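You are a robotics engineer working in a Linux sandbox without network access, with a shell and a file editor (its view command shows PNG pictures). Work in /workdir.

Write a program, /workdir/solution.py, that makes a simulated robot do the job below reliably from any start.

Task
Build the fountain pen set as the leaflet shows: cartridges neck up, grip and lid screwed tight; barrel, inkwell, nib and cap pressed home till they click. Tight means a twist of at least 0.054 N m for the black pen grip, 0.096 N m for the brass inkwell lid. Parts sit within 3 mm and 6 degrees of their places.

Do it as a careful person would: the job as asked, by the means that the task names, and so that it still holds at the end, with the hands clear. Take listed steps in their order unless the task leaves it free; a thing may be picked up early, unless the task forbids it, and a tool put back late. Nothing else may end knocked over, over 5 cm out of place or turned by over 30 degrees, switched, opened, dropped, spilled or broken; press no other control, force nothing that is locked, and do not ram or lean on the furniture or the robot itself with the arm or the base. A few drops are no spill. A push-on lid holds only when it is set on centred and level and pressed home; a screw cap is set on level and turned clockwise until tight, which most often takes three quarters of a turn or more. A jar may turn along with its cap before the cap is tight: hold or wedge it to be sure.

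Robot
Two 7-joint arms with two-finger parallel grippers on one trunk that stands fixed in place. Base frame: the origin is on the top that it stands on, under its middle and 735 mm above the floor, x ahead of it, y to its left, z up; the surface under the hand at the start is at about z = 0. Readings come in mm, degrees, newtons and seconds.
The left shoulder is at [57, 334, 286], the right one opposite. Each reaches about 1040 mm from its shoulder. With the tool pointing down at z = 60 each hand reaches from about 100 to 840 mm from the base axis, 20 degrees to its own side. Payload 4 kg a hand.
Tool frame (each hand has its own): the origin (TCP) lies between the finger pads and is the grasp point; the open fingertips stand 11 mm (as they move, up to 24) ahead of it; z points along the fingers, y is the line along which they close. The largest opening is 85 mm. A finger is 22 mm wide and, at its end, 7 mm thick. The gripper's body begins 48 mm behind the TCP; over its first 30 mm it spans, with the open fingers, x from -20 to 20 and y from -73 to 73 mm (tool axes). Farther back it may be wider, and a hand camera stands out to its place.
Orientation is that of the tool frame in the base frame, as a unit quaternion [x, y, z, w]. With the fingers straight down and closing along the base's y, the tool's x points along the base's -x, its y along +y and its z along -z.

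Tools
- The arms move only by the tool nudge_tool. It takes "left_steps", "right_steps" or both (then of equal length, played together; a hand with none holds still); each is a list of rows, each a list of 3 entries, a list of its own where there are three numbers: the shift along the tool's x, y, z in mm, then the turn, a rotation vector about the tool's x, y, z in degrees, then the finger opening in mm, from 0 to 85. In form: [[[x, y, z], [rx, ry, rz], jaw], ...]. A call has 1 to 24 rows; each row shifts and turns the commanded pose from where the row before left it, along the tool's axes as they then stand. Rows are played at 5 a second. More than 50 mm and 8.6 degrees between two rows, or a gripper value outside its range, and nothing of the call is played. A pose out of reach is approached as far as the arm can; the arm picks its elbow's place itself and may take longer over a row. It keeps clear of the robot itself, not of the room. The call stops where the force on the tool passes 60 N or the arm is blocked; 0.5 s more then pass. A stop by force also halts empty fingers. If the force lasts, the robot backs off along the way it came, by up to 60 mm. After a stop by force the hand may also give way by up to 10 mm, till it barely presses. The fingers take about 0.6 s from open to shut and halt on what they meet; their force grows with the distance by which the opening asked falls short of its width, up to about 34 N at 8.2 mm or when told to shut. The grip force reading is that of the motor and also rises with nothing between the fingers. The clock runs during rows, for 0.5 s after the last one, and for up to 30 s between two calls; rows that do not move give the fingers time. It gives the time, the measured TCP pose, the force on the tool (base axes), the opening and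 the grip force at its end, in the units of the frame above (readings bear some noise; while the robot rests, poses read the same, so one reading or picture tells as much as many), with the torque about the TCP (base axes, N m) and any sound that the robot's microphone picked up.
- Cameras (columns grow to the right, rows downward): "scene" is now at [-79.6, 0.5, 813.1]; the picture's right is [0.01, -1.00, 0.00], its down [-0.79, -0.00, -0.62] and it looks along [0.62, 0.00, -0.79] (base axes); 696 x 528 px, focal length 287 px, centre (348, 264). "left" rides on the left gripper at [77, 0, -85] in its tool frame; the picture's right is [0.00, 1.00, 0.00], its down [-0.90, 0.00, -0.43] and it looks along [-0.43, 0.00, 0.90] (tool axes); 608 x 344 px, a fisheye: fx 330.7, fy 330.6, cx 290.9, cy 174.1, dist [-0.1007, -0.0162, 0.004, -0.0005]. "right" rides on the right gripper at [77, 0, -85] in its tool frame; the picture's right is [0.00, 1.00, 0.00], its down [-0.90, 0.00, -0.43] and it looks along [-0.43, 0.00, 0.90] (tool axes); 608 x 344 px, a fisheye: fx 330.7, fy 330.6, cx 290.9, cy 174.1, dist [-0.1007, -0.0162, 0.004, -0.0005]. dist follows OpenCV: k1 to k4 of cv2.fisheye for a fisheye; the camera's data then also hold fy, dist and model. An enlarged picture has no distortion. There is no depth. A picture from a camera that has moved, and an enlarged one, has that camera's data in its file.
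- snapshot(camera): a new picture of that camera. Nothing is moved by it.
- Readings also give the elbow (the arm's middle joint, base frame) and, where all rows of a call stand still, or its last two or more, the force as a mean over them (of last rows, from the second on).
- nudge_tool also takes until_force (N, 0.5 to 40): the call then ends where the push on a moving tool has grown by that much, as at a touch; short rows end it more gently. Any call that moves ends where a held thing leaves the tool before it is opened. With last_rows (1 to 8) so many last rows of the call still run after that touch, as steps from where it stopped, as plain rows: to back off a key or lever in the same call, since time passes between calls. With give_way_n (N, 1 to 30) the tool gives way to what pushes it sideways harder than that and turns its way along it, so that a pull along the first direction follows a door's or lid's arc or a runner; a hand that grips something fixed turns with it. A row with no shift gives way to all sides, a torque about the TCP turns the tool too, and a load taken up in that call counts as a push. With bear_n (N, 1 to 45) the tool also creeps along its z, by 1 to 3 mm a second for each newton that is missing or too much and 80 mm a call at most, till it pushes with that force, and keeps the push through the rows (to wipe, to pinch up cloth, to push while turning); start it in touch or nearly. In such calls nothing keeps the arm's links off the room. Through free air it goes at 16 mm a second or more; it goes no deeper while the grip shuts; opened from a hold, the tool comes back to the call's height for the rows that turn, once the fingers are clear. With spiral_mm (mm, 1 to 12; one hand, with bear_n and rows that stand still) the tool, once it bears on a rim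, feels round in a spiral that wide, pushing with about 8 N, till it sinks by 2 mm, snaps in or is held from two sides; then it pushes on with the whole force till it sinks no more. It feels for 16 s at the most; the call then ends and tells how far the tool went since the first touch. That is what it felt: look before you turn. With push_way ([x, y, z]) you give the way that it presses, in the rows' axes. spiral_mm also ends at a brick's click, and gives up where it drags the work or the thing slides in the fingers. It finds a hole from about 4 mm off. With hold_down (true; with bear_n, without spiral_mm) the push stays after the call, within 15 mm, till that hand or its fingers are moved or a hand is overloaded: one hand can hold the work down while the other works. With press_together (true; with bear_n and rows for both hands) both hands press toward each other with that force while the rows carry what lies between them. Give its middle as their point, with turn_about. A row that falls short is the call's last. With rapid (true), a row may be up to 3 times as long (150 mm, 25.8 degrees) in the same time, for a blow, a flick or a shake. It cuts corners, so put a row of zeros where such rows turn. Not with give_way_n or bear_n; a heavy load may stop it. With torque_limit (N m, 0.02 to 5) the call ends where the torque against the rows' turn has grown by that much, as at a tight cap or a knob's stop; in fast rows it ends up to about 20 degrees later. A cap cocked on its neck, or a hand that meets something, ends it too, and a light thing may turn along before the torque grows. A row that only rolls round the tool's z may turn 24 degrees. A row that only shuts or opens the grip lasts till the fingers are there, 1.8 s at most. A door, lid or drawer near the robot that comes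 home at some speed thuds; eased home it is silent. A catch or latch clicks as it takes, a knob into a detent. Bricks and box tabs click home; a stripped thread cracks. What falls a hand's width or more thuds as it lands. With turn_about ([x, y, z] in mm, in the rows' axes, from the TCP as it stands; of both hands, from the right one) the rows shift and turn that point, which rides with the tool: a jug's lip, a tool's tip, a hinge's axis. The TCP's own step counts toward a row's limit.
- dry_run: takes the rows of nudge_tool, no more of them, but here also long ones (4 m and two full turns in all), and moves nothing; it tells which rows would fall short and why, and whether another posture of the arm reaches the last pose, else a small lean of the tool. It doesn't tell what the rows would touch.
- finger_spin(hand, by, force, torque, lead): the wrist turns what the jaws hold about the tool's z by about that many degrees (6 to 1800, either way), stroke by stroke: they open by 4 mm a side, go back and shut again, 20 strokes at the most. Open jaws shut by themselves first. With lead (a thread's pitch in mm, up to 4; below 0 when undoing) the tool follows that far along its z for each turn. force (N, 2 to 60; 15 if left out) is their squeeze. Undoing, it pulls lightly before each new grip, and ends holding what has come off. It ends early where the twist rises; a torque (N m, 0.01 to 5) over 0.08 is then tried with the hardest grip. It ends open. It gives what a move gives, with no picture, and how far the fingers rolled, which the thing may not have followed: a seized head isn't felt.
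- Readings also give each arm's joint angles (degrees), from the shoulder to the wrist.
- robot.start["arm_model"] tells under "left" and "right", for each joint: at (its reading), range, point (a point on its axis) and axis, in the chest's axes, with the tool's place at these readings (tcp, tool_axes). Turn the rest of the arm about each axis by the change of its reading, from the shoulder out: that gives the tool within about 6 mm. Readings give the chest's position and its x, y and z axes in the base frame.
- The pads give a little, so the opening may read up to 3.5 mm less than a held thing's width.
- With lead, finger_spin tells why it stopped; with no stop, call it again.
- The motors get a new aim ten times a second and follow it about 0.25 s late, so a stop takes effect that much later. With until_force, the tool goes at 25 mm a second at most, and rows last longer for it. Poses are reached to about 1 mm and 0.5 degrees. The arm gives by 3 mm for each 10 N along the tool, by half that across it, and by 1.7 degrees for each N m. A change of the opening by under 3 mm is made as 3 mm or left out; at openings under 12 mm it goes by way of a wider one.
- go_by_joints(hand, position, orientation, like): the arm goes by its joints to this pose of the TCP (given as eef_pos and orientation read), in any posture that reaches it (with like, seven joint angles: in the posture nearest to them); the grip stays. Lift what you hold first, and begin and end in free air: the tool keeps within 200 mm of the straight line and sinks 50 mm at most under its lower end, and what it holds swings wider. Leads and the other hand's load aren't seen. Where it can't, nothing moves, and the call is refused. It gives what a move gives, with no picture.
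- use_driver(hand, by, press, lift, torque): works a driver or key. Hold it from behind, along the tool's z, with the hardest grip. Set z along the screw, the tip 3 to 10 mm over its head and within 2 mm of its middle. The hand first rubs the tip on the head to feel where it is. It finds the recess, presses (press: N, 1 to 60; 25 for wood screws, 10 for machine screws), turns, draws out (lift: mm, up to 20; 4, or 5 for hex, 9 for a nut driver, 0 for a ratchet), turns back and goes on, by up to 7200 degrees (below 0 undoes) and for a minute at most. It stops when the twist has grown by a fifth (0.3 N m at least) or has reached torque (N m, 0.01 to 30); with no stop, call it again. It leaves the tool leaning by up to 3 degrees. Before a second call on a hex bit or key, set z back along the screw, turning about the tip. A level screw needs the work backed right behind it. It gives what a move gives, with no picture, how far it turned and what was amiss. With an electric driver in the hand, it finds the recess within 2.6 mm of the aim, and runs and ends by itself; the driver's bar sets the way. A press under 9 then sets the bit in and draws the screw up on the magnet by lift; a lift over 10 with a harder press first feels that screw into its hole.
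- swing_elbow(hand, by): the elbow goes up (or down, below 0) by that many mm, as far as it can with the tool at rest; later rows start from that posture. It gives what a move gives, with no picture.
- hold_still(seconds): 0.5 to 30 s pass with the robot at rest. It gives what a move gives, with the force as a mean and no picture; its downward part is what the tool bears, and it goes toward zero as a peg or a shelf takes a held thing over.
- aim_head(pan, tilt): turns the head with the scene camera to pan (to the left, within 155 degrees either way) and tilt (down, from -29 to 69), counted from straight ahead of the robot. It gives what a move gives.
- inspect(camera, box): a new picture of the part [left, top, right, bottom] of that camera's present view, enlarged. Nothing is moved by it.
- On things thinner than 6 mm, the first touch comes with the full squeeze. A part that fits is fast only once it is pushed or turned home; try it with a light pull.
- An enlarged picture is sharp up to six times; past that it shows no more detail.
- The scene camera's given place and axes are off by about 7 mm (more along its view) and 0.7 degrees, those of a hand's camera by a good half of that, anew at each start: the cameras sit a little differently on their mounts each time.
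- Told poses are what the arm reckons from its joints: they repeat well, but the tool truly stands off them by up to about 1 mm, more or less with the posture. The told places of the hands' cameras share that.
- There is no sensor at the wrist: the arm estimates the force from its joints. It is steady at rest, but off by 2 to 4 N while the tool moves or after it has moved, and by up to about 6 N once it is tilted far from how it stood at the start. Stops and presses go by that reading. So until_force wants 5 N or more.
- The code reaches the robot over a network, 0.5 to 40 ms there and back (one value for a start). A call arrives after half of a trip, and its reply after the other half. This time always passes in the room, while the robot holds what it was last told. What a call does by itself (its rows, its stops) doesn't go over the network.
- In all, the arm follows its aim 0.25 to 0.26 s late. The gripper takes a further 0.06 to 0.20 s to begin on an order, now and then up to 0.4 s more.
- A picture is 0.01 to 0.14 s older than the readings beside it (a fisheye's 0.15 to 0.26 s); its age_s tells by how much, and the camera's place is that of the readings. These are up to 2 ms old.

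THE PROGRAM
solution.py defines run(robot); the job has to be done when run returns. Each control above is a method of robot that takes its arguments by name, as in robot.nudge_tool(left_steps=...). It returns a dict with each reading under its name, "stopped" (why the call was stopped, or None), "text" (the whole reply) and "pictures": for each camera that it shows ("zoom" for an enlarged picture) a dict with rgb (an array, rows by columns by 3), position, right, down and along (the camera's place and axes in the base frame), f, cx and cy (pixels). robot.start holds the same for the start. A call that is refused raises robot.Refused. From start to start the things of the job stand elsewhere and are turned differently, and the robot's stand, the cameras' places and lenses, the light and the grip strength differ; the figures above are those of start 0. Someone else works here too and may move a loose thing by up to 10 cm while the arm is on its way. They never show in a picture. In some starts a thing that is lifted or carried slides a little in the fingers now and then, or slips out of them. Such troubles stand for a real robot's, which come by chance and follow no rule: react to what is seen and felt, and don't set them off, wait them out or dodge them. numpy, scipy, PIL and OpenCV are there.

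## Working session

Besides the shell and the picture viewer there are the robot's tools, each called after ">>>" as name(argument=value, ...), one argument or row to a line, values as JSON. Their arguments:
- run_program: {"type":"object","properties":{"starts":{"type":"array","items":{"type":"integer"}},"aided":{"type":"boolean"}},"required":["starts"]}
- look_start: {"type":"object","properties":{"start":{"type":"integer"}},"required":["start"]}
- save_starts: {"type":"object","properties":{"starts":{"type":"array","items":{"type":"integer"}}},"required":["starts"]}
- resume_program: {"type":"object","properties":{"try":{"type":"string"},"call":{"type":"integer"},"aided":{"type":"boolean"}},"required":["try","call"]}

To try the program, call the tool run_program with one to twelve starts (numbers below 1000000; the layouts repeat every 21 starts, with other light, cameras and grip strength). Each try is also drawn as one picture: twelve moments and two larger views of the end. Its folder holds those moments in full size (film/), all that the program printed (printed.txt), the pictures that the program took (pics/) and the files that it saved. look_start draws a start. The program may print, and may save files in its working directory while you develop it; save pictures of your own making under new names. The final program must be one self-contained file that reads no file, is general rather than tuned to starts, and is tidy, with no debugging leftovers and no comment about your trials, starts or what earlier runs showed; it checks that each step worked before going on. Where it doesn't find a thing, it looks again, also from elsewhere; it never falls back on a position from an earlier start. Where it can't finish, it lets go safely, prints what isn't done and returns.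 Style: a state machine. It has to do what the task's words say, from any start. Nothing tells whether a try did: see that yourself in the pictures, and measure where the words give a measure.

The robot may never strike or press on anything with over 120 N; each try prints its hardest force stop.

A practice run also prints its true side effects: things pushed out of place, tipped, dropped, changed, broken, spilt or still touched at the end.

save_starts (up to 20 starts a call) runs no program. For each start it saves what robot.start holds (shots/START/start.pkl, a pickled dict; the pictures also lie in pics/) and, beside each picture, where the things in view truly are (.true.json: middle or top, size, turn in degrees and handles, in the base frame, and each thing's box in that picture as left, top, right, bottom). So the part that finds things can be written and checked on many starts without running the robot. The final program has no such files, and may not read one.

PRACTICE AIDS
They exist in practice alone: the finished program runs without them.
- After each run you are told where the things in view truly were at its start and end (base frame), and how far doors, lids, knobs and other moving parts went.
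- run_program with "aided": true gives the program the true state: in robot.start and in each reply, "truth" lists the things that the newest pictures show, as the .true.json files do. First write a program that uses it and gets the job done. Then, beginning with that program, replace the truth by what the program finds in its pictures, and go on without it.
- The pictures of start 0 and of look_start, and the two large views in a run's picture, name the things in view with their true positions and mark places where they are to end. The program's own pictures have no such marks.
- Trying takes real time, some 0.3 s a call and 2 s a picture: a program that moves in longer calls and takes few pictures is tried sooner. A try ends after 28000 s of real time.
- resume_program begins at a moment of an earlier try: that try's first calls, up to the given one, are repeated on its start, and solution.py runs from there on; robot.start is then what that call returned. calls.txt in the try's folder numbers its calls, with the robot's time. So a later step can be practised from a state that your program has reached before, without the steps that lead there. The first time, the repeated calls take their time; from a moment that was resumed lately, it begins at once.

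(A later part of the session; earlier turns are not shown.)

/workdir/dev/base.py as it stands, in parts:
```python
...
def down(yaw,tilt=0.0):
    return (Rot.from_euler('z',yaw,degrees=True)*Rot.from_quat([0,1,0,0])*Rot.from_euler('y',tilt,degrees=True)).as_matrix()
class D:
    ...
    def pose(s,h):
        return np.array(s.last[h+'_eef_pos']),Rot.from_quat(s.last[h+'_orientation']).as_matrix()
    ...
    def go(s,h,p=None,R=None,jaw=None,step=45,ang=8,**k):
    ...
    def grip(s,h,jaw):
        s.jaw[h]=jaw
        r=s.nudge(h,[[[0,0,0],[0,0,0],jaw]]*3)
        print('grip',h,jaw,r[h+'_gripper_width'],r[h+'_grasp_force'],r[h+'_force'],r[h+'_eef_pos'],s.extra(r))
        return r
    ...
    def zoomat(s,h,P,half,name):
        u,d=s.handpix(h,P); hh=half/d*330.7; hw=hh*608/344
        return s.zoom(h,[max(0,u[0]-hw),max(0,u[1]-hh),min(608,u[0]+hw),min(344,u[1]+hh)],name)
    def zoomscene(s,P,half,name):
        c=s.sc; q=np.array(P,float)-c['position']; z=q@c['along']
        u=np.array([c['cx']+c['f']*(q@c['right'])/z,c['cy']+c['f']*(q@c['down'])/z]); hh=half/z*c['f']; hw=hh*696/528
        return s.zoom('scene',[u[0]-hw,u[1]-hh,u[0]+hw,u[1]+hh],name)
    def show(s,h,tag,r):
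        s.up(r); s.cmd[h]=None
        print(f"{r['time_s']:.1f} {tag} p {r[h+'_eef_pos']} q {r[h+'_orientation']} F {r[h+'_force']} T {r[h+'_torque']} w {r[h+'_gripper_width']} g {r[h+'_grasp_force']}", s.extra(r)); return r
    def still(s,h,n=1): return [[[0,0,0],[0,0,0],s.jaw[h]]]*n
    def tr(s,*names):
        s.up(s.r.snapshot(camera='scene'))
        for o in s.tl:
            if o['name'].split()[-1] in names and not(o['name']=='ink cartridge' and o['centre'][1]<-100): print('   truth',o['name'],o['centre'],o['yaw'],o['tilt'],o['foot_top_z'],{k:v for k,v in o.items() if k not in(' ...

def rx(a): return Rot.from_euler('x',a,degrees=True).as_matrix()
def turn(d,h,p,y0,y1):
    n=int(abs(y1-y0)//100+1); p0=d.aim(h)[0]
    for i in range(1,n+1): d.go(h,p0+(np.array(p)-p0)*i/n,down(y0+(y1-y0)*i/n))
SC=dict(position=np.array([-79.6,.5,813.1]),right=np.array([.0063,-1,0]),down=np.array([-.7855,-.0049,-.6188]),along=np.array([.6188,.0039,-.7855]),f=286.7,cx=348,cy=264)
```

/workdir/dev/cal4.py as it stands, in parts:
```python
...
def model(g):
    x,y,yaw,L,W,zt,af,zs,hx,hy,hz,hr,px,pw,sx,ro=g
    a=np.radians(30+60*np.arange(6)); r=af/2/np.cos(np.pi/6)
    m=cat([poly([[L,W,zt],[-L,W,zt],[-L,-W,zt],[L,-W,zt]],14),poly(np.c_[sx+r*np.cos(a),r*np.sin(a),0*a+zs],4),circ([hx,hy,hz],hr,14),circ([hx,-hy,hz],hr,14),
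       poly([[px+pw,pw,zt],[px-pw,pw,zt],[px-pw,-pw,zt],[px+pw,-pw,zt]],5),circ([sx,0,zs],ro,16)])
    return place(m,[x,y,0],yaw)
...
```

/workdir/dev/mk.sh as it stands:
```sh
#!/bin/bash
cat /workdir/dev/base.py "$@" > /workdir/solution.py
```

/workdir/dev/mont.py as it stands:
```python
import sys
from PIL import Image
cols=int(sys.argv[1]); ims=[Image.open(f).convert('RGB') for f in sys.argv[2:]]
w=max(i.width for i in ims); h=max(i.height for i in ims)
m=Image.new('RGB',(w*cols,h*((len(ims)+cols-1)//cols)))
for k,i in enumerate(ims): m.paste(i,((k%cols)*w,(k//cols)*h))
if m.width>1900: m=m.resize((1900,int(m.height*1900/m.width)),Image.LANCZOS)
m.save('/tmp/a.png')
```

>>> resume_program(
  try="011_start0",
  call=120,
  aided=true,
)

```text
start 0: the program ran to its end; ended at 337 s after 14 calls; force stops 0; side effects: none; picture: runs/012_start0/film.png
truly, at the start (base frame, mm): green marble stand middle [243.0, 188.0, 33.0], turned -93.0 degrees; ink cartridge middle [223.0, -162.0, 46.0], turned -91.0 degrees; ink cartridge middle [222.0, -207.0, 46.0], turned -91.0 degrees; ink cartridge middle [221.0, -252.0, 46.0], turned -91.0 degrees; six-sided pen barrel middle [368.0, 62.0, 44.0], turned -91.0 degrees; black pen grip middle [407.0, -123.0, 16.0], turned -137.0 degrees; gold pen nib middle [371.0, 172.0, 30.0], turned -91.0 degrees; peach pen cap middle [280.0, 328.0, 17.0], turned -146.0 degrees; blue inkwell middle [275.0, -131.0, 29.0], turned 139.0 degrees; brass inkwell lid middle [368.0, -333.0, 16.0], turned -166.0 degrees; pen set leaflet middle [578.0, -19.0, 133.0], turned -90.0 degrees; cream craft board middle [297.0, -6.0, 12.0], turned -91.0 degrees
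truly, at the end (base frame, mm): green marble stand middle [244.0, 188.0, 33.0], turned -93.0 degrees; ink cartridge middle [222.0, -207.0, 46.0], turned -91.0 degrees; ink cartridge middle [221.0, -252.0, 46.0], turned -91.0 degrees; six-sided pen barrel middle [244.0, 188.0, 66.0], turned -99.0 degrees; black pen grip middle [244.0, 188.0, 112.0], turned 85.0 degrees; gold pen nib middle [371.0, 172.0, 30.0], turned -91.0 degrees; peach pen cap middle [275.0, 325.0, 17.0], turned -146.0 degrees; blue inkwell middle [275.0, -131.0, 29.0], turned 139.0 degrees; brass inkwell lid middle [368.0, -333.0, 16.0], turned -166.0 degrees; cream craft board middle [297.0, -6.0, 12.0], turned -91.0 degrees; pen set leaflet middle [578.0, -19.0, 133.0], turned -90.0 degrees; orange t-shirt middle [211.0, 587.0, 38.0], its own corners (two of the hem, then the upper outer ends) [[138.0, 587.0, 1.0], [210.0, 601.0, 1.0], [264.0, 494.0, 1.0], [162.0, 672.0, 1.0]], the middle of its top edge [290.0, 578.0, 7.0], 19% lying open
 [94.0, 129.0] {}
273.9 spin 0.13 p [245.1, 188.1, 135.4] q [0.329, 0.944, -0.002, -0.006] F [-0.2, 1.2, 2.3] T [-0.27, -0.02, -0.28] w 18.7 g 0.0 fingers rolled: 2.0 | strokes: 2 | stopped: the twist at the wrist rose to the torque asked for
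{'stopped': 'the twist at the wrist rose to the torque asked for', 'time_s': 273.9, 'fingers rolled': 2.0, 'strokes': 2}
   truth green marble stand [244.0, 188.0, 33.0] -93.0 0 [9.0, 57.0] {}
   truth six-sided pen barrel [244.0, 188.0, 66.0] -98.0 0 [31.0, 101.0] {}
   truth black pen grip [244.0, 188.0, 112.0] 87.0 0 [94.0, 129.0] {}
286.2 spin 0.17 p [245.1, 187.9, 135.3] q [0.568, 0.823, -0.002, -0.007] F [0.0, -0.4, 0.5] T [-0.04, 0.0, -0.24] w 18.7 g 0.1 fingers rolled: 22.0 | strokes: 2 | stopped: the twist at the wrist rose to the torque asked for
{'stopped': 'the twist at the wrist rose to the torque asked for', 'time_s': 286.2, 'fingers rolled': 22.0, 'strokes': 2}
   truth green marble stand [244.0, 188.0, 33.0] -93.0 0 [9.0, 57.0] {}
   truth six-sided pen barrel [244.0, 188.0, 66.0] -98.0 0 [31.0, 101.0] {}
   truth black pen grip [244.0, 189.0, 112.0] 87.0 0 [94.0, 129.0] {}
302.2 spin 0.22 p [244.8, 188.5, 136.1] q [0.762, 0.647, -0.002, -0.006] F [0.9, 1.4, 1.6] T [-0.4, 0.23, 0.04] w 18.7 g 0.1 fingers rolled: 90.0 | strokes: 2
{'stopped': None, 'time_s': 302.2, 'fingers rolled': 90.0, 'strokes': 2}
   truth green marble stand [244.0, 188.0, 33.0] -93.0 0 [9.0, 57.0] {}
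   truth six-sided pen barrel [244.0, 188.0, 66.0] -99.0 0 [31.0, 101.0] {}
   truth black pen grip [244.0, 189.0, 112.0] 86.0 0 [94.0, 129.0] {}
323.5 spin 0.3 p [244.6, 188.9, 136.5] q [0.567, 0.824, -0.001, -0.005] F [0.6, 1.7, 0.0] T [-0.49, 0.13, -0.04] w 19.1 g 0.1 fingers rolled: 90.0 | strokes: 2
{'stopped': None, 'time_s': 323.5, 'fingers rolled': 90.0, 'strokes': 2}
   truth green marble stand [244.0, 188.0, 33.0] -93.0 0 [9.0, 57.0] {}
   truth six-sided pen barrel [244.0, 188.0, 66.0] -99.0 0 [31.0, 101.0] {}
   truth black pen grip [244.0, 189.0, 112.0] 86.0 0 [94.0, 129.0] {}
337.1 spin 0.5 p [244.8, 188.2, 136.6] q [0.762, 0.647, -0.002, -0.006] F [1.3, -0.3, -0.5] T [-0.13, 0.31, -0.03] w 19.1 g 0.0 fingers rolled: 90.0 | strokes: 2
{'stopped': None, 'time_s': 337.1, 'fingers rolled': 90.0, 'strokes': 2}
   truth green marble stand [244.0, 188.0, 33.0] -93.0 0 [9.0, 57.0] {}
   truth six-sided pen barrel [244.0, 188.0, 66.0] -99.0 0 [31.0, 101.0] {}
   truth black pen grip [244.0, 188.0, 112.0] 85.0 0 [94.0, 129.0] {}
```

```bash
cd /workdir && grep -v "^{" runs/012_start0/printed.txt | head -12; tail -2 runs/012_start0/calls.txt
```

```text
251.7 spin 0.08 p [245.1, 188.2, 135.5] q [0.227, 0.974, -0.003, -0.006] F [-1.0, 0.5, 0.6] T [-0.3, -0.14, -0.05] w 18.7 g 0.1 fingers rolled: 2.0 | strokes: 2 | stopped: the twist at the wrist rose to the torque asked for
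   truth green marble stand [244.0, 188.0, 33.0] -93.0 0 [9.0, 57.0] {}
   truth six-sided pen barrel [244.0, 188.0, 66.0] -96.0 1 [31.0, 101.0] {}
   truth black pen grip [245.0, 188.0, 112.0] 92.0 1 [94.0, 129.0] {}
263.0 spin 0.1 p [245.2, 188.2, 135.4] q [0.295, 0.956, -0.003, -0.007] F [0.3, 1.3, 1.9] T [-0.32, 0.07, -0.09] w 18.7 g 0.1 fingers rolled: 2.0 | strokes: 2 | stopped: the twist at the wrist rose to the torque asked for
   truth green marble stand [244.0, 188.0, 33.0] -93.0 0 [9.0, 57.0] {}
   truth six-sided pen barrel [244.0, 188.0, 66.0] -98.0 0 [31.0, 101.0] {}
   truth black pen grip [244.0, 188.0, 112.0] 88.0 0 [94.0, 129.0] {}
273.9 spin 0.13 p [245.1, 188.1, 135.4] q [0.329, 0.944, -0.002, -0.006] F [-0.2, 1.2, 2.3] T [-0.27, -0.02, -0.28] w 18.7 g 0.0 fingers rolled: 2.0 | strokes: 2 | stopped: the twist at the wrist rose to the torque asked for
   truth green marble stand [244.0, 188.0, 33.0] -93.0 0 [9.0, 57.0] {}
   truth six-sided pen barrel [244.0, 188.0, 66.0] -98.0 0 [31.0, 101.0] {}
   truth black pen grip [244.0, 188.0, 112.0] 87.0 0 [94.0, 129.0] {}
133 337.1 s finger_spin
134 337.1 s snapshot
```

```bash
cd /workdir
python - <<'E'
import json
t=json.load(open('shots/0/pics/000_scene.true.json'))
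print(json.dumps(t)[:3000])
E
python dev/mont.py 3 runs/003_start0/{k0,k1,r0,r1,r2,i0,l0,g0,c0}.png; cat dev/e6.py
```

```text
{"time_s": 0.0, "things": [{"name": "green marble stand", "centre": [243.0, 188.0, 33.0], "size": [184.0, 84.0, 48.0], "yaw": -93.0, "tilt": 0, "foot_top_z": [9.0, 57.0], "box": [247, 330, 317, 365]}, {"name": "ink cartridge", "centre": [223.0, -162.0, 46.0], "size": [7.0, 7.0, 73.0], "yaw": -91.0, "tilt": 0, "foot_top_z": [9.0, 82.0]}, {"name": "ink cartridge", "centre": [222.0, -207.0, 46.0], "size": [7.0, 7.0, 73.0], "yaw": -91.0, "tilt": 0, "foot_top_z": [9.0, 82.0], "box": [419, 346, 426, 357]}, {"name": "ink cartridge", "centre": [221.0, -252.0, 46.0], "size": [7.0, 7.0, 73.0], "yaw": -91.0, "tilt": 0, "foot_top_z": [9.0, 82.0], "box": [436, 347, 443, 358]}, {"name": "six-sided pen barrel", "centre": [368.0, 62.0, 44.0], "size": [15.0, 17.0, 70.0], "yaw": -91.0, "tilt": 0, "foot_top_z": [9.0, 79.0], "box": [325, 297, 332, 311]}, {"name": "black pen grip", "centre": [407.0, -123.0, 16.0], "size": [14.0, 14.0, 35.0], "yaw": -137.0, "tilt": 94, "foot_top_z": [7.0, 24.0], "box": [382, 296, 391, 305]}, {"name": "gold pen nib", "centre": [371.0, 172.0, 30.0], "size": [8.0, 8.0, 34.0], "yaw": -91.0, "tilt": 0, "foot_top_z": [13.0, 47.0]}, {"name": "peach pen cap", "centre": [280.0, 328.0, 17.0], "size": [18.0, 16.0, 54.0], "yaw": -146.0, "tilt": 90, "foot_top_z": [9.0, 25.0], "box": [228, 328, 248, 341]}, {"name": "blue inkwell", "centre": [275.0, -131.0, 29.0], "size": [42.0, 42.0, 40.0], "yaw": 139.0, "tilt": 0, "foot_top_z": [9.0, 49.0], "box": [382, 326, 403, 349]}, {"name": "brass inkwell lid", "centre": [368.0, -333.0, 16.0], "size": [32.0, 32.0, 13.0], "yaw": -166.0, "tilt": 0, "foot_top_z": [9.0, 22.0], "box": [448, 307, 459, 317]}, {"name":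 "pen set leaflet", "centre": [578.0, -19.0, 133.0], "size": [420.0, 193.0, 265.0], "yaw": -90.0, "tilt": 0, "foot_top_z": [0.0, 265.0], "box": [288, 194, 420, 284]}, {"name": "cream craft board", "centre": [297.0, -6.0, 12.0], "size": [760.0, 300.0, 23.0], "yaw": -91.0, "tilt": 0, "foot_top_z": [0.0, 23.0], "box": [210, 287, 489, 390]}]}
def rx(a): return Rot.from_euler('x',a,degrees=True).as_matrix()
def turn(d,h,p,y0,y1):
    n=int(abs(y1-y0)//100+1); p0=d.aim(h)[0]
    for i in range(1,n+1): d.go(h,p0+(np.array(p)-p0)*i/n,down(y0+(y1-y0)*i/n))
def run(robot):
    d=D(robot); d.sc=pickle.load(open('/workdir/shots/0/start.pkl','rb'))['pictures']['scene'] if False else dict(position=np.array([-79.6,.5,813.1]),right=np.array([.0063,-1,0]),down=np.array([-.7855,-.0049,-.6188]),along=np.array([.6188,.0039,-.7855]),f=286.7,cx=348,cy=264)
    h='left'; d.jaw[h]=0
    p,R=d.pose(h); d.go(h,p+[-0.8,-0.3,-2])
    d.go(h,d.aim(h)[0]+[0,0,-37],step=3,until_force=8); d.tr('cartridge')
    d.grip(h,20); p,R=d.pose(h); d.go(h,p+[0,0,25]); d.zoomat(h,[243.5,188,104],12,'b0'); d.tr('cartridge')
    d.go(h,[243,188,230]); turn(d,h,[330,200,250],0,270)
    h='right'
    d.go(h,[407,-123,200],down(-137+180-0 if False else -137),jaw=30)
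    # tool x = -(cos,sin)(yaw): yaw -137 -> x = -a (camera at thread side)
    a=np.array([np.cos(np.radians(-137)),np.sin(np.radians(-137)),0]); c=np.array([407,-123,16.])
    print(d.last['right_joint angles'])
    turn(d,h,c-a*7+[0,0,120],-137,-317)
    print(d.last['right_joint angles'])
    d.go(h,c-a*7+[0,0,55]); d.zoomat(h,c,22,'b1')
    d.go(h,c-a*7+[0,0,19]); d.grip(h,0); d.zoomat(h,c,22,'b2'); d.go(h,c-a*7+[0,0,150]); d.tr('grip')
    H=np.array([330,-20,200.]); A=np.array([0,.7071,.7071])
    turn(d,h,H,-317,-90); d.go(h,H,rx(45)@down(-90)); print(d.last['right_joint angles']); d.tr('grip')
    zg=np.array([0,.7071,-.7071]); P=H+zg*19
    h='left'
    d.go(h,P+A*110,rx(-45)@down(270),jaw=28); print(d.last['left_joint angles'])
    d.go(h,P+A*62); d.zoomat(h,P+A*10,22,'b3'); d.zoomscene(P,120,'b4')
    d.go(h,P+A*37,step=5,until_force=8); d.zoomat(h,P+A*10,22,'b5'); d.zoomscene(P,60,'b6')
    d.grip(h,0); d.grip('right',28); d.tr('grip'); d.zoomat(h,P+A*10,22,'b7')
    d.go(h,P+A*100); d.zoomat(h,P+A*73,22,'b8');  d.tr('grip')
```

View /tmp/a.png

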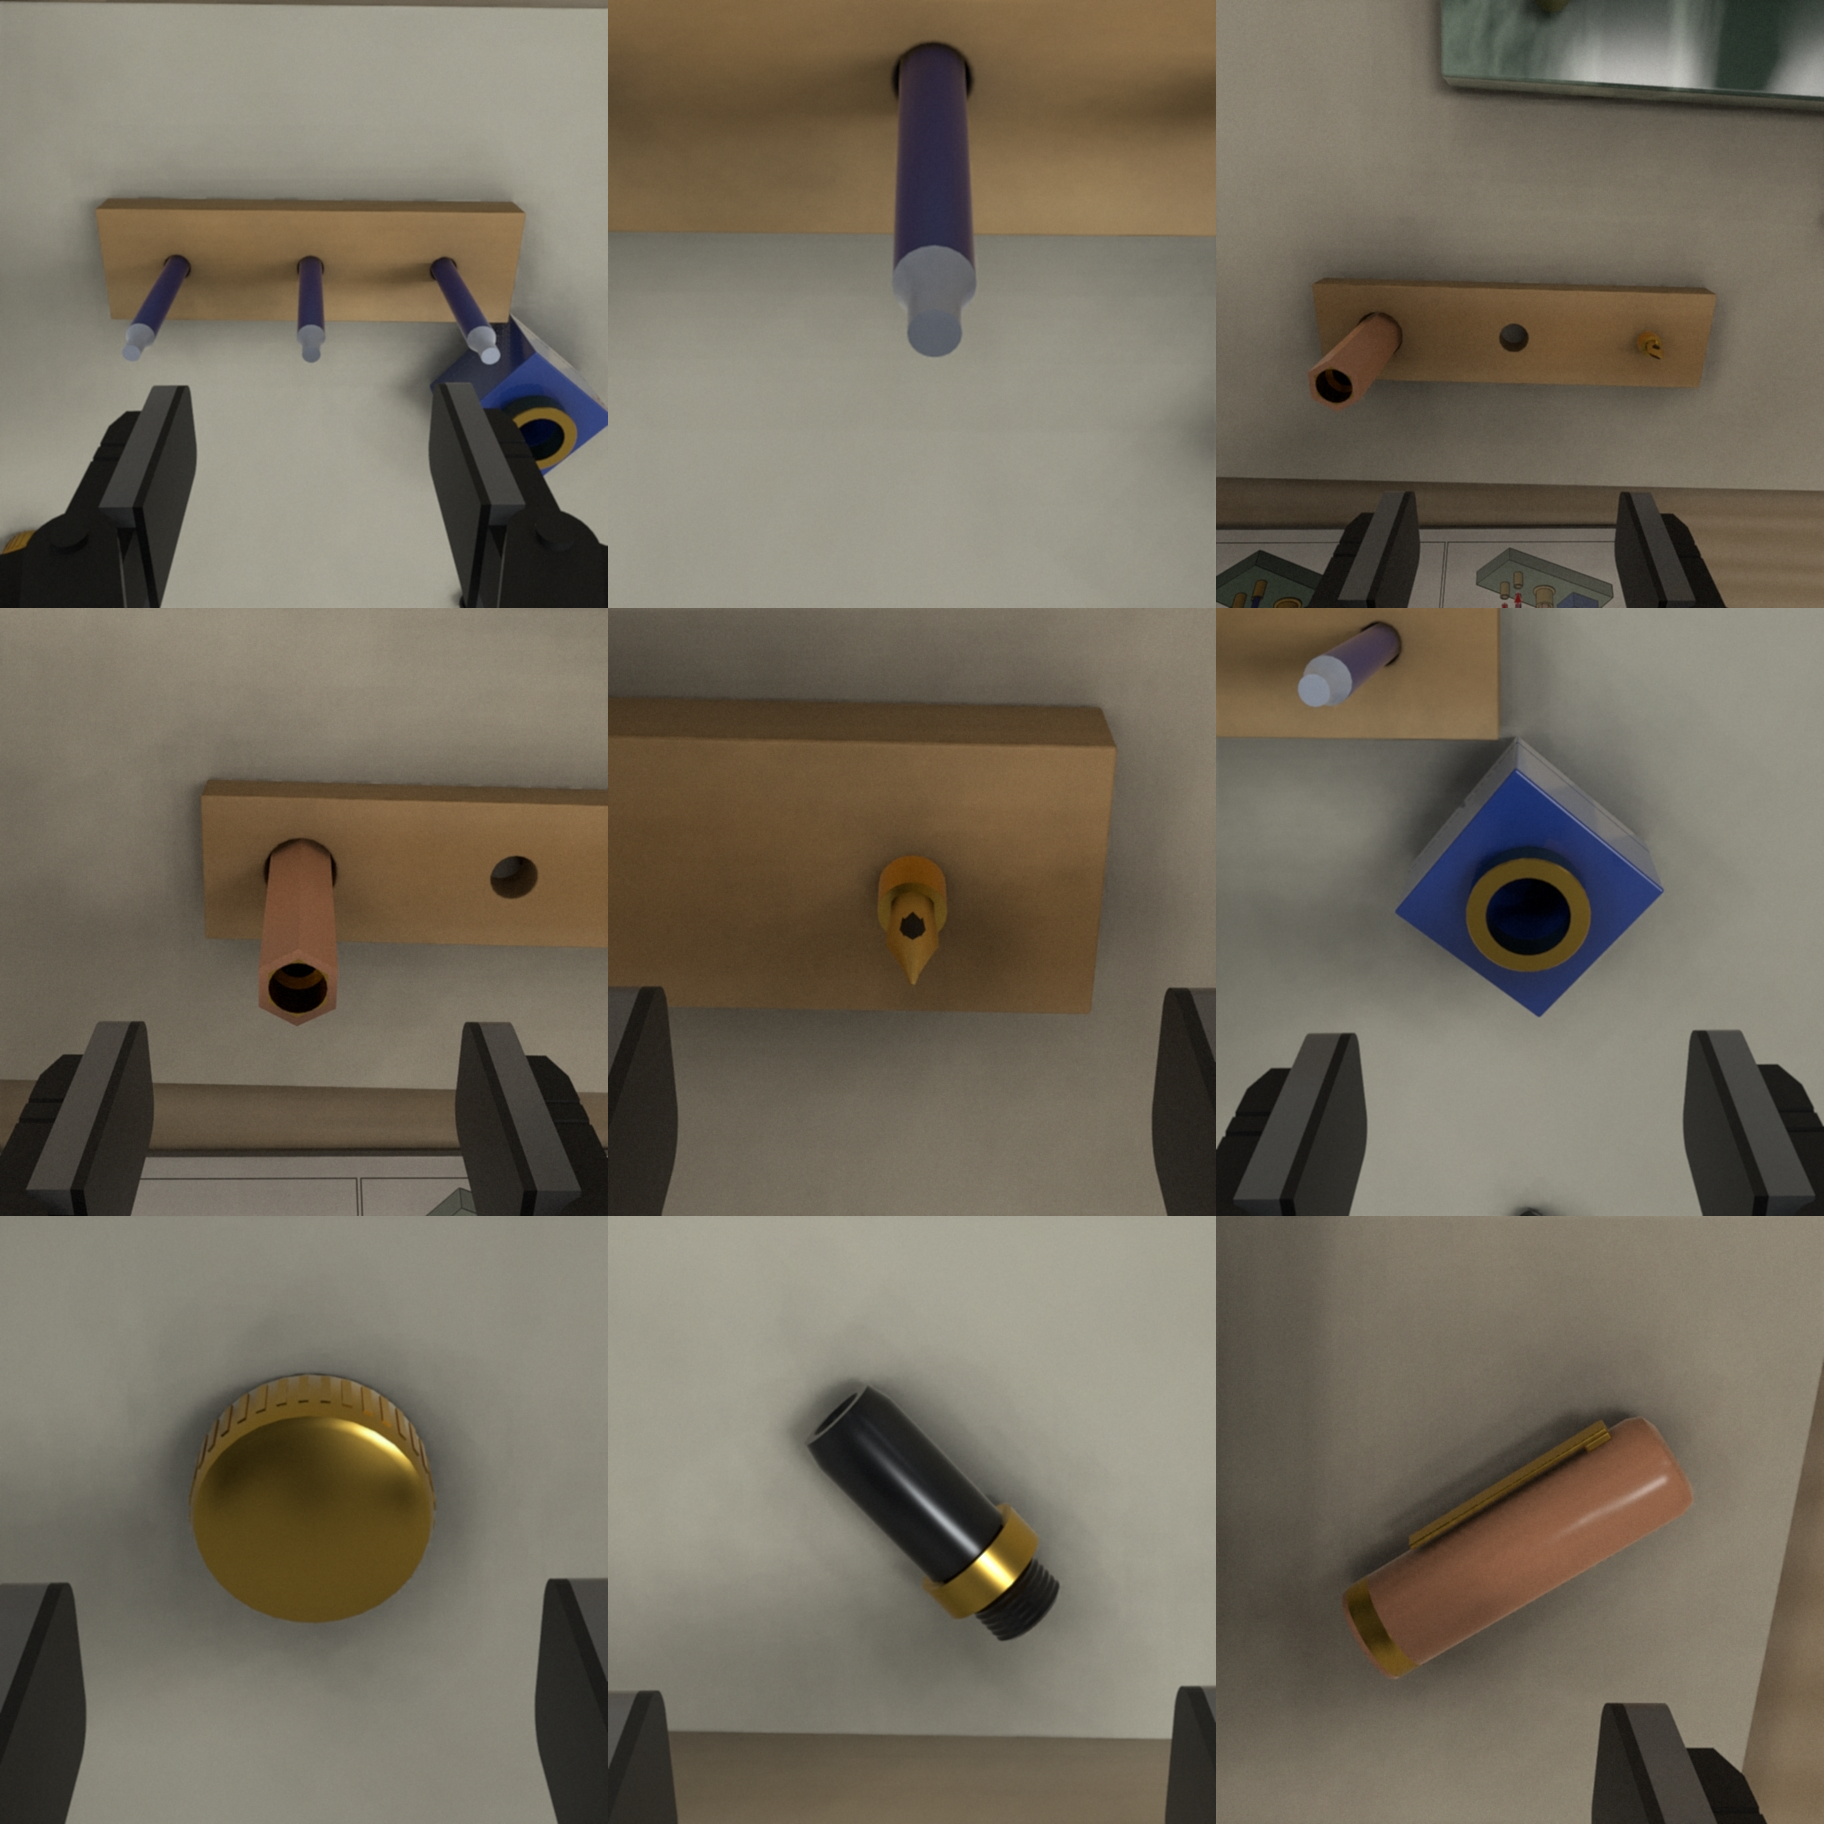

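```bash
cd /workdir && cat > dev/lay.py <<'E'
import json,numpy as np
def truth(s):
    T={}
    for c in('scene','left','right'):
        try: t=json.load(open(f'/workdir/shots/{s}/pics/000_{c}.true.json'))['things']
        except Exception: continue
        for o in t:
            k=o['name'].split()[-1]
            if k=='cartridge':
                T.setdefault(k,[]); 
                if all(o['centre']!=q['centre'] for q in T[k]): T[k].append(o)
            else: T[k]=o
    return T
if __name__=='__main__':
  L=np.array([57,334]);R=np.array([57,-334])
  for s in range(20):
    T=truth(s); st=T['stand']; c=np.array(st['centre'][:2]); a=np.radians(st['yaw']); u=np.array([np.cos(a),np.sin(a)])
    f=lambda p:'%3d/%3d'%(np.linalg.norm(p-L),np.linalg.norm(p-R))
    g=lambda k:f(np.array(T[k]['centre'][:2])) if k in T else '   -   '
    print('%2d'%s,'stand',c,'%4d'%st['yaw'],f(c),'hold',f(c+58*u),'pock',f(c-58*u),'grip',g('grip'),'cap',g('cap'),'ink',g('inkwell'),'lid',g('lid'),'bar',g('barrel'),'leaf x',T['leaflet']['centre'][0])
E
python dev/lay.py; python - <<'E'
import pickle
s=pickle.load(open('/workdir/shots/0/start.pkl','rb'))
import pprint; pprint.pprint(s['arm_model'],width=200,compact=True)
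E
```

```text
 0 stand [243. 188.]  -93 236/554 hold 273/498 pock 208/609 grip 575/408 cap 223/698 ink 513/297 lid 735/311 bar 413/503 leaf x 578.0
 1 stand [237.  92.]  -77 301/462 hold 355/416 pock 249/510 grip 518/288 cap 221/628 ink 538/466 lid 744/297 bar 446/475 leaf x 572.0
 2 stand [242. 232.]  -96 211/595 hold 239/538 pock 196/652 grip 468/475 cap 383/637 ink 517/280 lid 741/289 bar 409/468 leaf x 571.0
 3 stand [237. 236.]  101 204/597 hold 173/649 pock 245/547 grip 431/469 cap 270/725 ink 594/356 lid 372/408 bar 383/554 leaf x 573.0
 4 stand [239.  84.]    6 309/455 hold 341/487 pock 284/430 grip 524/499 cap 241/541 ink 264/584 lid 680/358 bar 383/554 leaf x 572.0
 5 stand [290. 103.]  -49 328/495 hold 385/477 pock 270/518 grip 500/552 cap 432/630 ink 639/456 lid 791/382 bar 517/477 leaf x 626.0
 6 stand [240.  88.]   69 306/459 hold 279/517 pock 341/402 grip 270/611 cap 382/736 ink 443/515 lid 630/387 bar 383/554 leaf x 572.0
 7 stand [245. 120.]  -89 284/491 hold 331/438 pock 243/545 grip 419/487 cap 239/692 ink 536/468 lid 627/229 bar 401/521 leaf x 576.0
 8 stand [288. 180.]  -89 277/563 hold 314/511 pock 249/616 grip 591/297 cap 370/647 ink 576/474 lid 753/298 bar 470/499 leaf x 630.0
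 9 stand [300. 108.]  -90 331/504 hold 373/454 pock 295/555 grip 471/518 cap 399/739 ink 635/386 lid 667/241 bar 452/546 leaf x 621.0
10 stand [323. 279.]  167 271/668 hold 213/660 pock 329/681 grip 597/440 cap 343/590 ink 660/352 lid 710/180 bar 446/475 leaf x 575.0
11 stand [310. 187.] -165 292/579 hold 255/542 pock 336/618 grip 616/305 cap 475/654 ink 617/394 lid 787/430 bar 517/477 leaf x 622.0
12 stand [243. 209.]  -96 224/573 hold 256/517 pock 203/630 grip 650/403 cap 305/602 ink 562/294 lid 707/180 bar 435/478 leaf x 566.0
13 stand [243.   7.] -116 376/388 hold 411/330 pock 346/446 grip 602/356 cap 339/705 ink 585/261 lid 756/335 bar 423/485 leaf x 569.0
14 stand [421. 252.]  124 373/689 hold 333/715 pock 417/668 grip 366/523 cap 261/609 ink 584/321 lid 740/243 bar 498/490 leaf x 628.0
15 stand [309.  86.] -135 353/489 hold 357/433 pock 358/546 grip 505/514 cap 369/743 ink 572/443 lid 686/312 bar 452/546 leaf x 627.0
16 stand [249. 107.]  104 297/480 hold 246/528 pock 350/436 grip 436/592 cap 232/661 ink 432/509 lid 675/337 bar 380/551 leaf x 572.0
17 stand [247. 150.]  156 264/519 hold 210/525 pock 319/520 grip 632/378 cap 352/667 ink 552/451 lid 751/273 bar 446/475 leaf x 576.0
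18 stand [241.  91.]  143 304/463 hold 249/480 pock 360/453 grip 407/580 cap 358/736 ink 507/481 lid 579/280 bar 383/554 leaf x 576.0
19 stand [244. 186.]  -81 238/552 hold 283/502 pock 199/604 grip 309/613 cap 230/739 ink 592/387 lid 658/364 bar 394/536 leaf x 577.0
{'left': {'at': [-38.79, 32.65, -72.05, 94.28, 31.81, 76.66, 141.72],
          'axis': [[0.0, 0.0, -1.0], [-0.6265, 0.7794, 0.0], [0.4204, 0.338, 0.842], [0.4312, 0.7421, -0.5132], [0.7647, -0.6025, -0.2286], [0.6189, 0.7855, -0.0001], [0.0017, -0.0014, -1.0]],
          'point': [[60.0, 330.0, -128.3], [56.6, 334.2, 0.0], [141.1, 410.3, 177.2], [226.8, 476.6, 357.6], [383.4, 346.3, 313.2], [464.3, 282.4, 289.0], [464.5, 282.0, 121.5]],
          'range': [[-175.0, 175.0], [-126.0, 126.0], [-175.0, 175.0], [2.0, 145.0], [-175.0, 175.0], [-117.0, 117.0], [-175.0, 175.0]],
          'slides': [False, False, False, False, False, False, False],
          'tcp': [464.7, 281.8, -20.5],
          'tool_axes': [[-1.0, -0.0008, -0.0017], [-0.0008, 1.0, -0.0014], [0.0017, -0.0014, -1.0]]},
 'right': {'at': [-2.89, 20.7, -39.1, 92.4, 13.49, 71.69, 141.34],
           'axis': [[0.0, 0.0, 1.0], [0.0505, 0.9987, 0.0], [-0.353, 0.0178, -0.9354], [-0.5501, 0.8048, 0.2229], [-0.7414, -0.5935, 0.3132], [-0.6245, 0.781, 0.0015], [0.0001, -0.0018, 1.0]],
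           'point': [[60.0, -330.0, -128.3], [59.7, -335.4, 0.0], [133.7, -345.5, 196.8], [204.4, -344.1, 395.1], [355.5, -215.3, 331.2], [433.9, -152.3, 298.0], [433.8, -151.8, 130.6]],
           'range': [[-175.0, 175.0], [-126.0, 126.0], [-175.0, 175.0], [2.0, 145.0], [-175.0, 175.0], [-117.0, 117.0], [-175.0, 175.0]],
           'slides': [False, False, False, False, False, False, False],
           'tcp': [433.8, -151.6, -11.5],
           'tool_axes': [[-1.0, 0.0003, 0.0001], [0.0003, 1.0, 0.0019], [-0.0001, 0.0018, -1.0]]}}
```

```bash
cd /workdir
cat > dev/e10.py <<'E'
def run(robot):
    d=D(robot); d.sc=SC; d.jaw['left']=24; d.jaw['right']=0
    h='left'; S=np.array([244.5,188.2,0])
    d.go(h,d.pose(h)[0]+[0,0,70]); print(d.last['left_joint angles'])
    d.go(h,[371,172,200],down(0)); d.go(h,[371,172,90]); d.zoomat(h,[371,172,33],16,'n0')
    d.go(h,[371,172,60]); d.go(h,[371,172,49.5],step=3,until_force=6); d.zoomat(h,[371,172,33],16,'n1'); d.grip(h,0)
    d.go(h,[371,172,90],step=10); d.zoomat(h,[371,172,68],16,'n2'); d.tr('nib')
    d.go(h,[371,172,200]); d.go(h,S+[0,0,200]); d.tr('nib','grip')
    d.go(h,S+[0,0,172]); d.zoomat(h,S+[0,0,135],14,'n3'); d.zoomscene(S+[0,0,135],40,'n3s'); d.tr('nib')
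    d.go(h,S+[0,0,150],step=2,until_force=6); d.tr('nib'); d.zoomat(h,S+[0,0,135],14,'n4')
    for b in (10,18,26):
        r=robot.nudge_tool(left_steps=d.still(h,5),bear_n=b); d.show(h,'bear %d'%b,r); d.tr('nib')
        if 'heard' in r['text']: break
    d.zoomat(h,S+[0,0,135],14,'n5'); d.grip(h,24); d.go(h,S+[0,0,185]); d.zoomat(h,S+[0,0,135],14,'n6'); d.tr('nib','grip','barrel','stand')
    d.go(h,S+[0,0,230]); d.go(h,[275,325,200]); d.go(h,[275,325,100]); d.zoomat(h,[275,325,17],35,'k0'); d.tr('cap')
E
dev/mk.sh dev/e10.py
```

```text
(no output)
```

>>> resume_program(
  try="011_start0",
  call=120,
  aided=true,
)

```text
start 0: the program ran to its end; ended at 273 s after 35 calls; force stops 0; side effects: none; picture: runs/013_start0/film.png
truly, at the start (base frame, mm): green marble stand middle [243.0, 188.0, 33.0], turned -93.0 degrees; ink cartridge middle [223.0, -162.0, 46.0], turned -91.0 degrees; ink cartridge middle [222.0, -207.0, 46.0], turned -91.0 degrees; ink cartridge middle [221.0, -252.0, 46.0], turned -91.0 degrees; six-sided pen barrel middle [368.0, 62.0, 44.0], turned -91.0 degrees; black pen grip middle [407.0, -123.0, 16.0], turned -137.0 degrees; gold pen nib middle [371.0, 172.0, 30.0], turned -91.0 degrees; peach pen cap middle [280.0, 328.0, 17.0], turned -146.0 degrees; blue inkwell middle [275.0, -131.0, 29.0], turned 139.0 degrees; brass inkwell lid middle [368.0, -333.0, 16.0], turned -166.0 degrees; pen set leaflet middle [578.0, -19.0, 133.0], turned -90.0 degrees; cream craft board middle [297.0, -6.0, 12.0], turned -91.0 degrees
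truly, at the end (base frame, mm): green marble stand middle [244.0, 188.0, 33.0], turned -93.0 degrees; ink cartridge middle [222.0, -207.0, 46.0], turned -91.0 degrees; ink cartridge middle [221.0, -252.0, 46.0], turned -91.0 degrees; six-sided pen barrel middle [244.0, 188.0, 66.0], turned -92.0 degrees; black pen grip middle [245.0, 187.0, 112.0], turned 96.0 degrees; peach pen cap middle [275.0, 325.0, 17.0], turned -146.0 degrees; blue inkwell middle [275.0, -131.0, 29.0], turned 139.0 degrees; brass inkwell lid middle [368.0, -333.0, 16.0], turned -166.0 degrees; orange t-shirt middle [211.0, 587.0, 38.0], its own corners (two of the hem, then the upper outer ends) [[138.0, 587.0, 1.0], [210.0, 601.0, 1.0], [264.0, 494.0, 1.0], [162.0, 672.0, 1.0]], the middle of its top edge [290.0, 578.0, 7.0], 19% lying open; cream craft board middle [297.0, -6.0, 12.0], turned -91.0 degrees; pen set leaflet middle [578.0, -19.0, 133.0], turned -90.0 degrees
[-32.3, 41.7, -108.2, 128.0, 40.7, 72.6, 108.0]
245.2 go left [371. 172.  90.] err [ 2.6  0.1 -0.9] [0. 0. 0.] F [-0.3, 0.9, 1.3] T [-0.34, 0.09, -0.17] w 24.0 g 0.0 
248.8 go left [371.  172.   49.5] err [-1.1  0.4  0.2] [-0.    0.11  0.  ] F [-0.8, -1.1, 1.4] T [0.0, -0.08, -0.02] w 24.0 g 0.0 
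grip left 0 8.4 33.7 [-0.8, -1.1, 1.6] [370.1, 172.5, 50.1] 
   truth gold pen nib [372.0, 171.0, 70.0] -91.0 0 [53.0, 87.0] {}
   truth black pen grip [245.0, 188.0, 112.0] 96.0 1 [94.0, 129.0] {}
   truth gold pen nib [246.0, 190.0, 180.0] -91.0 0 [163.0, 197.0] {}
   truth gold pen nib [246.0, 188.0, 152.0] -91.0 0 [135.0, 169.0] {}
260.6 go left [244.5 188.2 150. ] err [-0.2 -0.5  7.2] [0. 0. 0.] F [2.3, -0.6, 2.0] T [0.19, 0.35, -0.29] w 8.4 g 33.3 stopped in row 9 (left hand): UF
   truth gold pen nib [246.0, 188.0, 138.0] -91.0 0 [120.0, 155.0] {}
263.0 bear 10 p [244.6, 187.4, 156.9] q [-0.003, 1.0, 0.002, -0.002] F [2.0, 0.1, 9.8] T [0.25, 0.33, -0.28] w 8.4 g 33.8 
   truth gold pen nib [246.0, 187.0, 137.0] -91.0 0 [120.0, 154.0] {}
264.5 bear 18 p [245.1, 186.6, 155.6] q [-0.003, 1.0, 0.001, 0.0] F [1.8, 0.6, 16.6] T [0.19, 0.3, -0.23] w 8.4 g 33.7 heard: snap
   truth gold pen nib [246.0, 187.0, 136.0] -91.0 2 [119.0, 153.0] {}
grip left 24 24.0 0.1 [2.0, -0.4, 1.4] [244.9, 187.0, 155.7] 
268.0 go left [244.5 188.2 185. ] err [-0.9  0.6 -6.3] [0. 0. 0.] F [0.1, 1.0, 0.4] T [-0.26, 0.04, -0.28] w 24.0 g 0.1 
   truth green marble stand [244.0, 188.0, 33.0] -93.0 0 [9.0, 57.0] {}
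   truth six-sided pen barrel [244.0, 188.0, 66.0] -92.0 1 [31.0, 101.0] {}
   truth black pen grip [245.0, 187.0, 112.0] 96.0 1 [94.0, 129.0] {}
   truth gold pen nib [246.0, 187.0, 136.0] -91.0 1 [119.0, 153.0] {}
   truth peach pen cap [275.0, 325.0, 17.0] -146.0 90 [5.0, 29.0] {}
```

```bash
cd /workdir && python dev/mont.py 4 runs/013_start0/{n0,n1,n2,n3,n4,n5,n6,k0}.png; tail -1 runs/013_start0/calls.txt
```

```text
155 273.1 s snapshot
```

View /tmp/a.png

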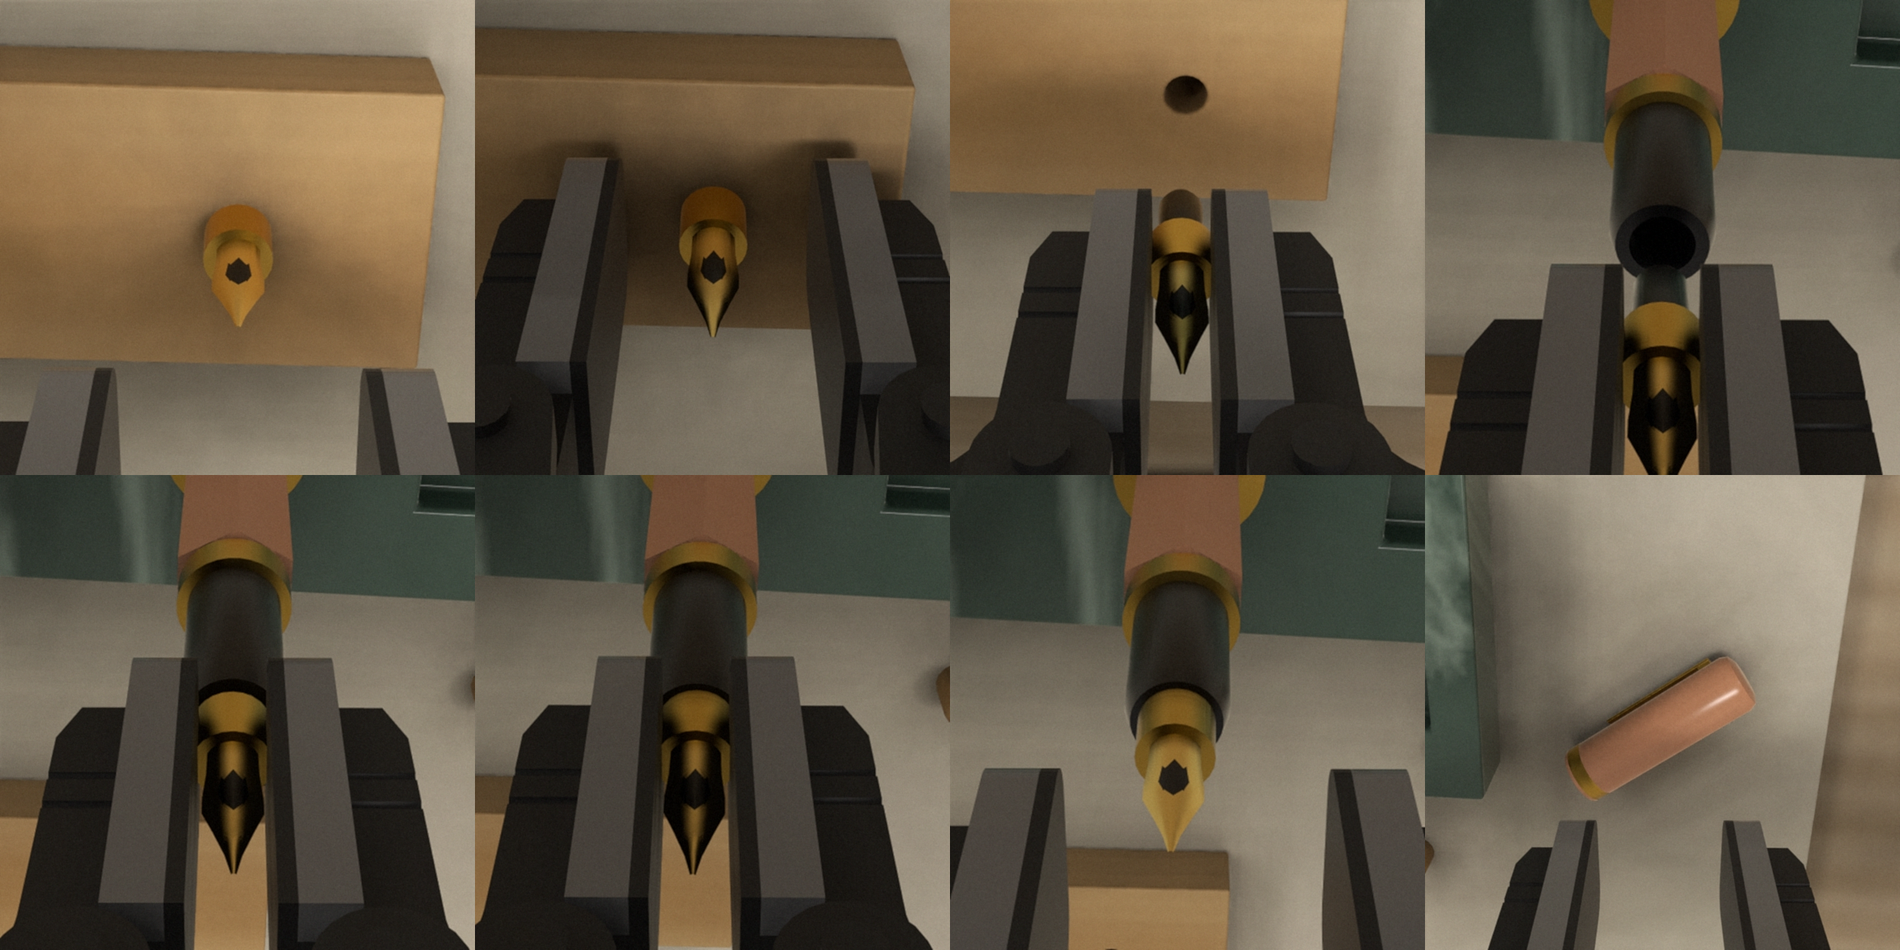

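```bash
cd /workdir
cat > dev/e11.py <<'E'
def run(robot):
    d=D(robot); d.sc=SC; d.jaw['left']=28; d.jaw['right']=30
    S=np.array([245,187.5,0])
    h='left'; d.go(h,[300,330,260]); turn(d,h,[400,560,330],0,180)
    h='right'
    a=np.array([np.cos(np.radians(124)),np.sin(np.radians(124)),0]); c=np.array([275,325,17.]); g=c-17*a
    d.go(h,[330,0,260],down(-56)); d.go(h,g+[0,0,240]); d.go(h,g+[0,0,60]); d.zoomat(h,c,32,'k0'); d.tr('cap')
    d.go(h,g+[0,0,18],step=3,until_force=6); d.grip(h,0); d.zoomat(h,c,32,'k1'); d.go(h,g+[0,0,220]); d.tr('cap')
    H=np.array([330,-20,220.]); A=np.array([0,.7071,.7071])
    d.go(h,H,down(-90)); d.go(h,H,rx(45)@down(-90)); d.tr('cap')
    P=H+np.array([0,.7071,-.7071])*18
    h='left'; turn(d,h,[330,250,330],180,270)
    d.go(h,P+A*120,rx(-45)@down(270),jaw=30); d.go(h,P+A*80); d.zoomat(h,P+A*25,30,'k2')
    d.go(h,P+A*43,step=5,until_force=8); d.zoomat(h,P+A*25,30,'k3')
    d.grip(h,0); d.grip('right',30); d.go(h,P+A*110); d.tr('cap'); d.zoomat(h,P+A*87,30,'k4')
    d.go('right',[330,-300,280],down(-60))
    d.go(h,[300,188,260],down(270)); d.go(h,S+[0,0,225]); d.tr('cap','nib'); d.zoomat(h,S+[0,0,160],25,'k5')
    e=S[:2]-np.array(d.truth['cap']['centre'][:2])+[.5,-.3]; T=np.r_[d.pose(h)[0][:2]+e,0]
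    d.go(h,T+[0,0,195]); d.zoomat(h,S+[0,0,135],20,'k6'); d.zoomscene(S+[0,0,135],40,'k6s')
    d.go(h,T+[0,0,150],step=2,until_force=6); d.tr('cap','nib','grip'); d.zoomat(h,S+[0,0,110],20,'k7')
    for b in (10,16,22,28):
        r=robot.nudge_tool(left_steps=d.still(h,5),bear_n=b); d.show(h,'bear %d'%b,r); d.tr('cap')
        if 'heard' in r['text']: break
    d.grip(h,30); d.go(h,S+[0,0,205]); d.zoomat(h,S+[0,0,135],25,'k8'); d.tr('cap','nib','grip','barrel','stand'); d.zoomscene(S+[0,0,135],40,'k8s')
    d.go(h,S+[0,0,260]); turn(d,h,[400,560,330],270,180)
E
dev/mk.sh dev/e11.py
```

```text
(no output)
```

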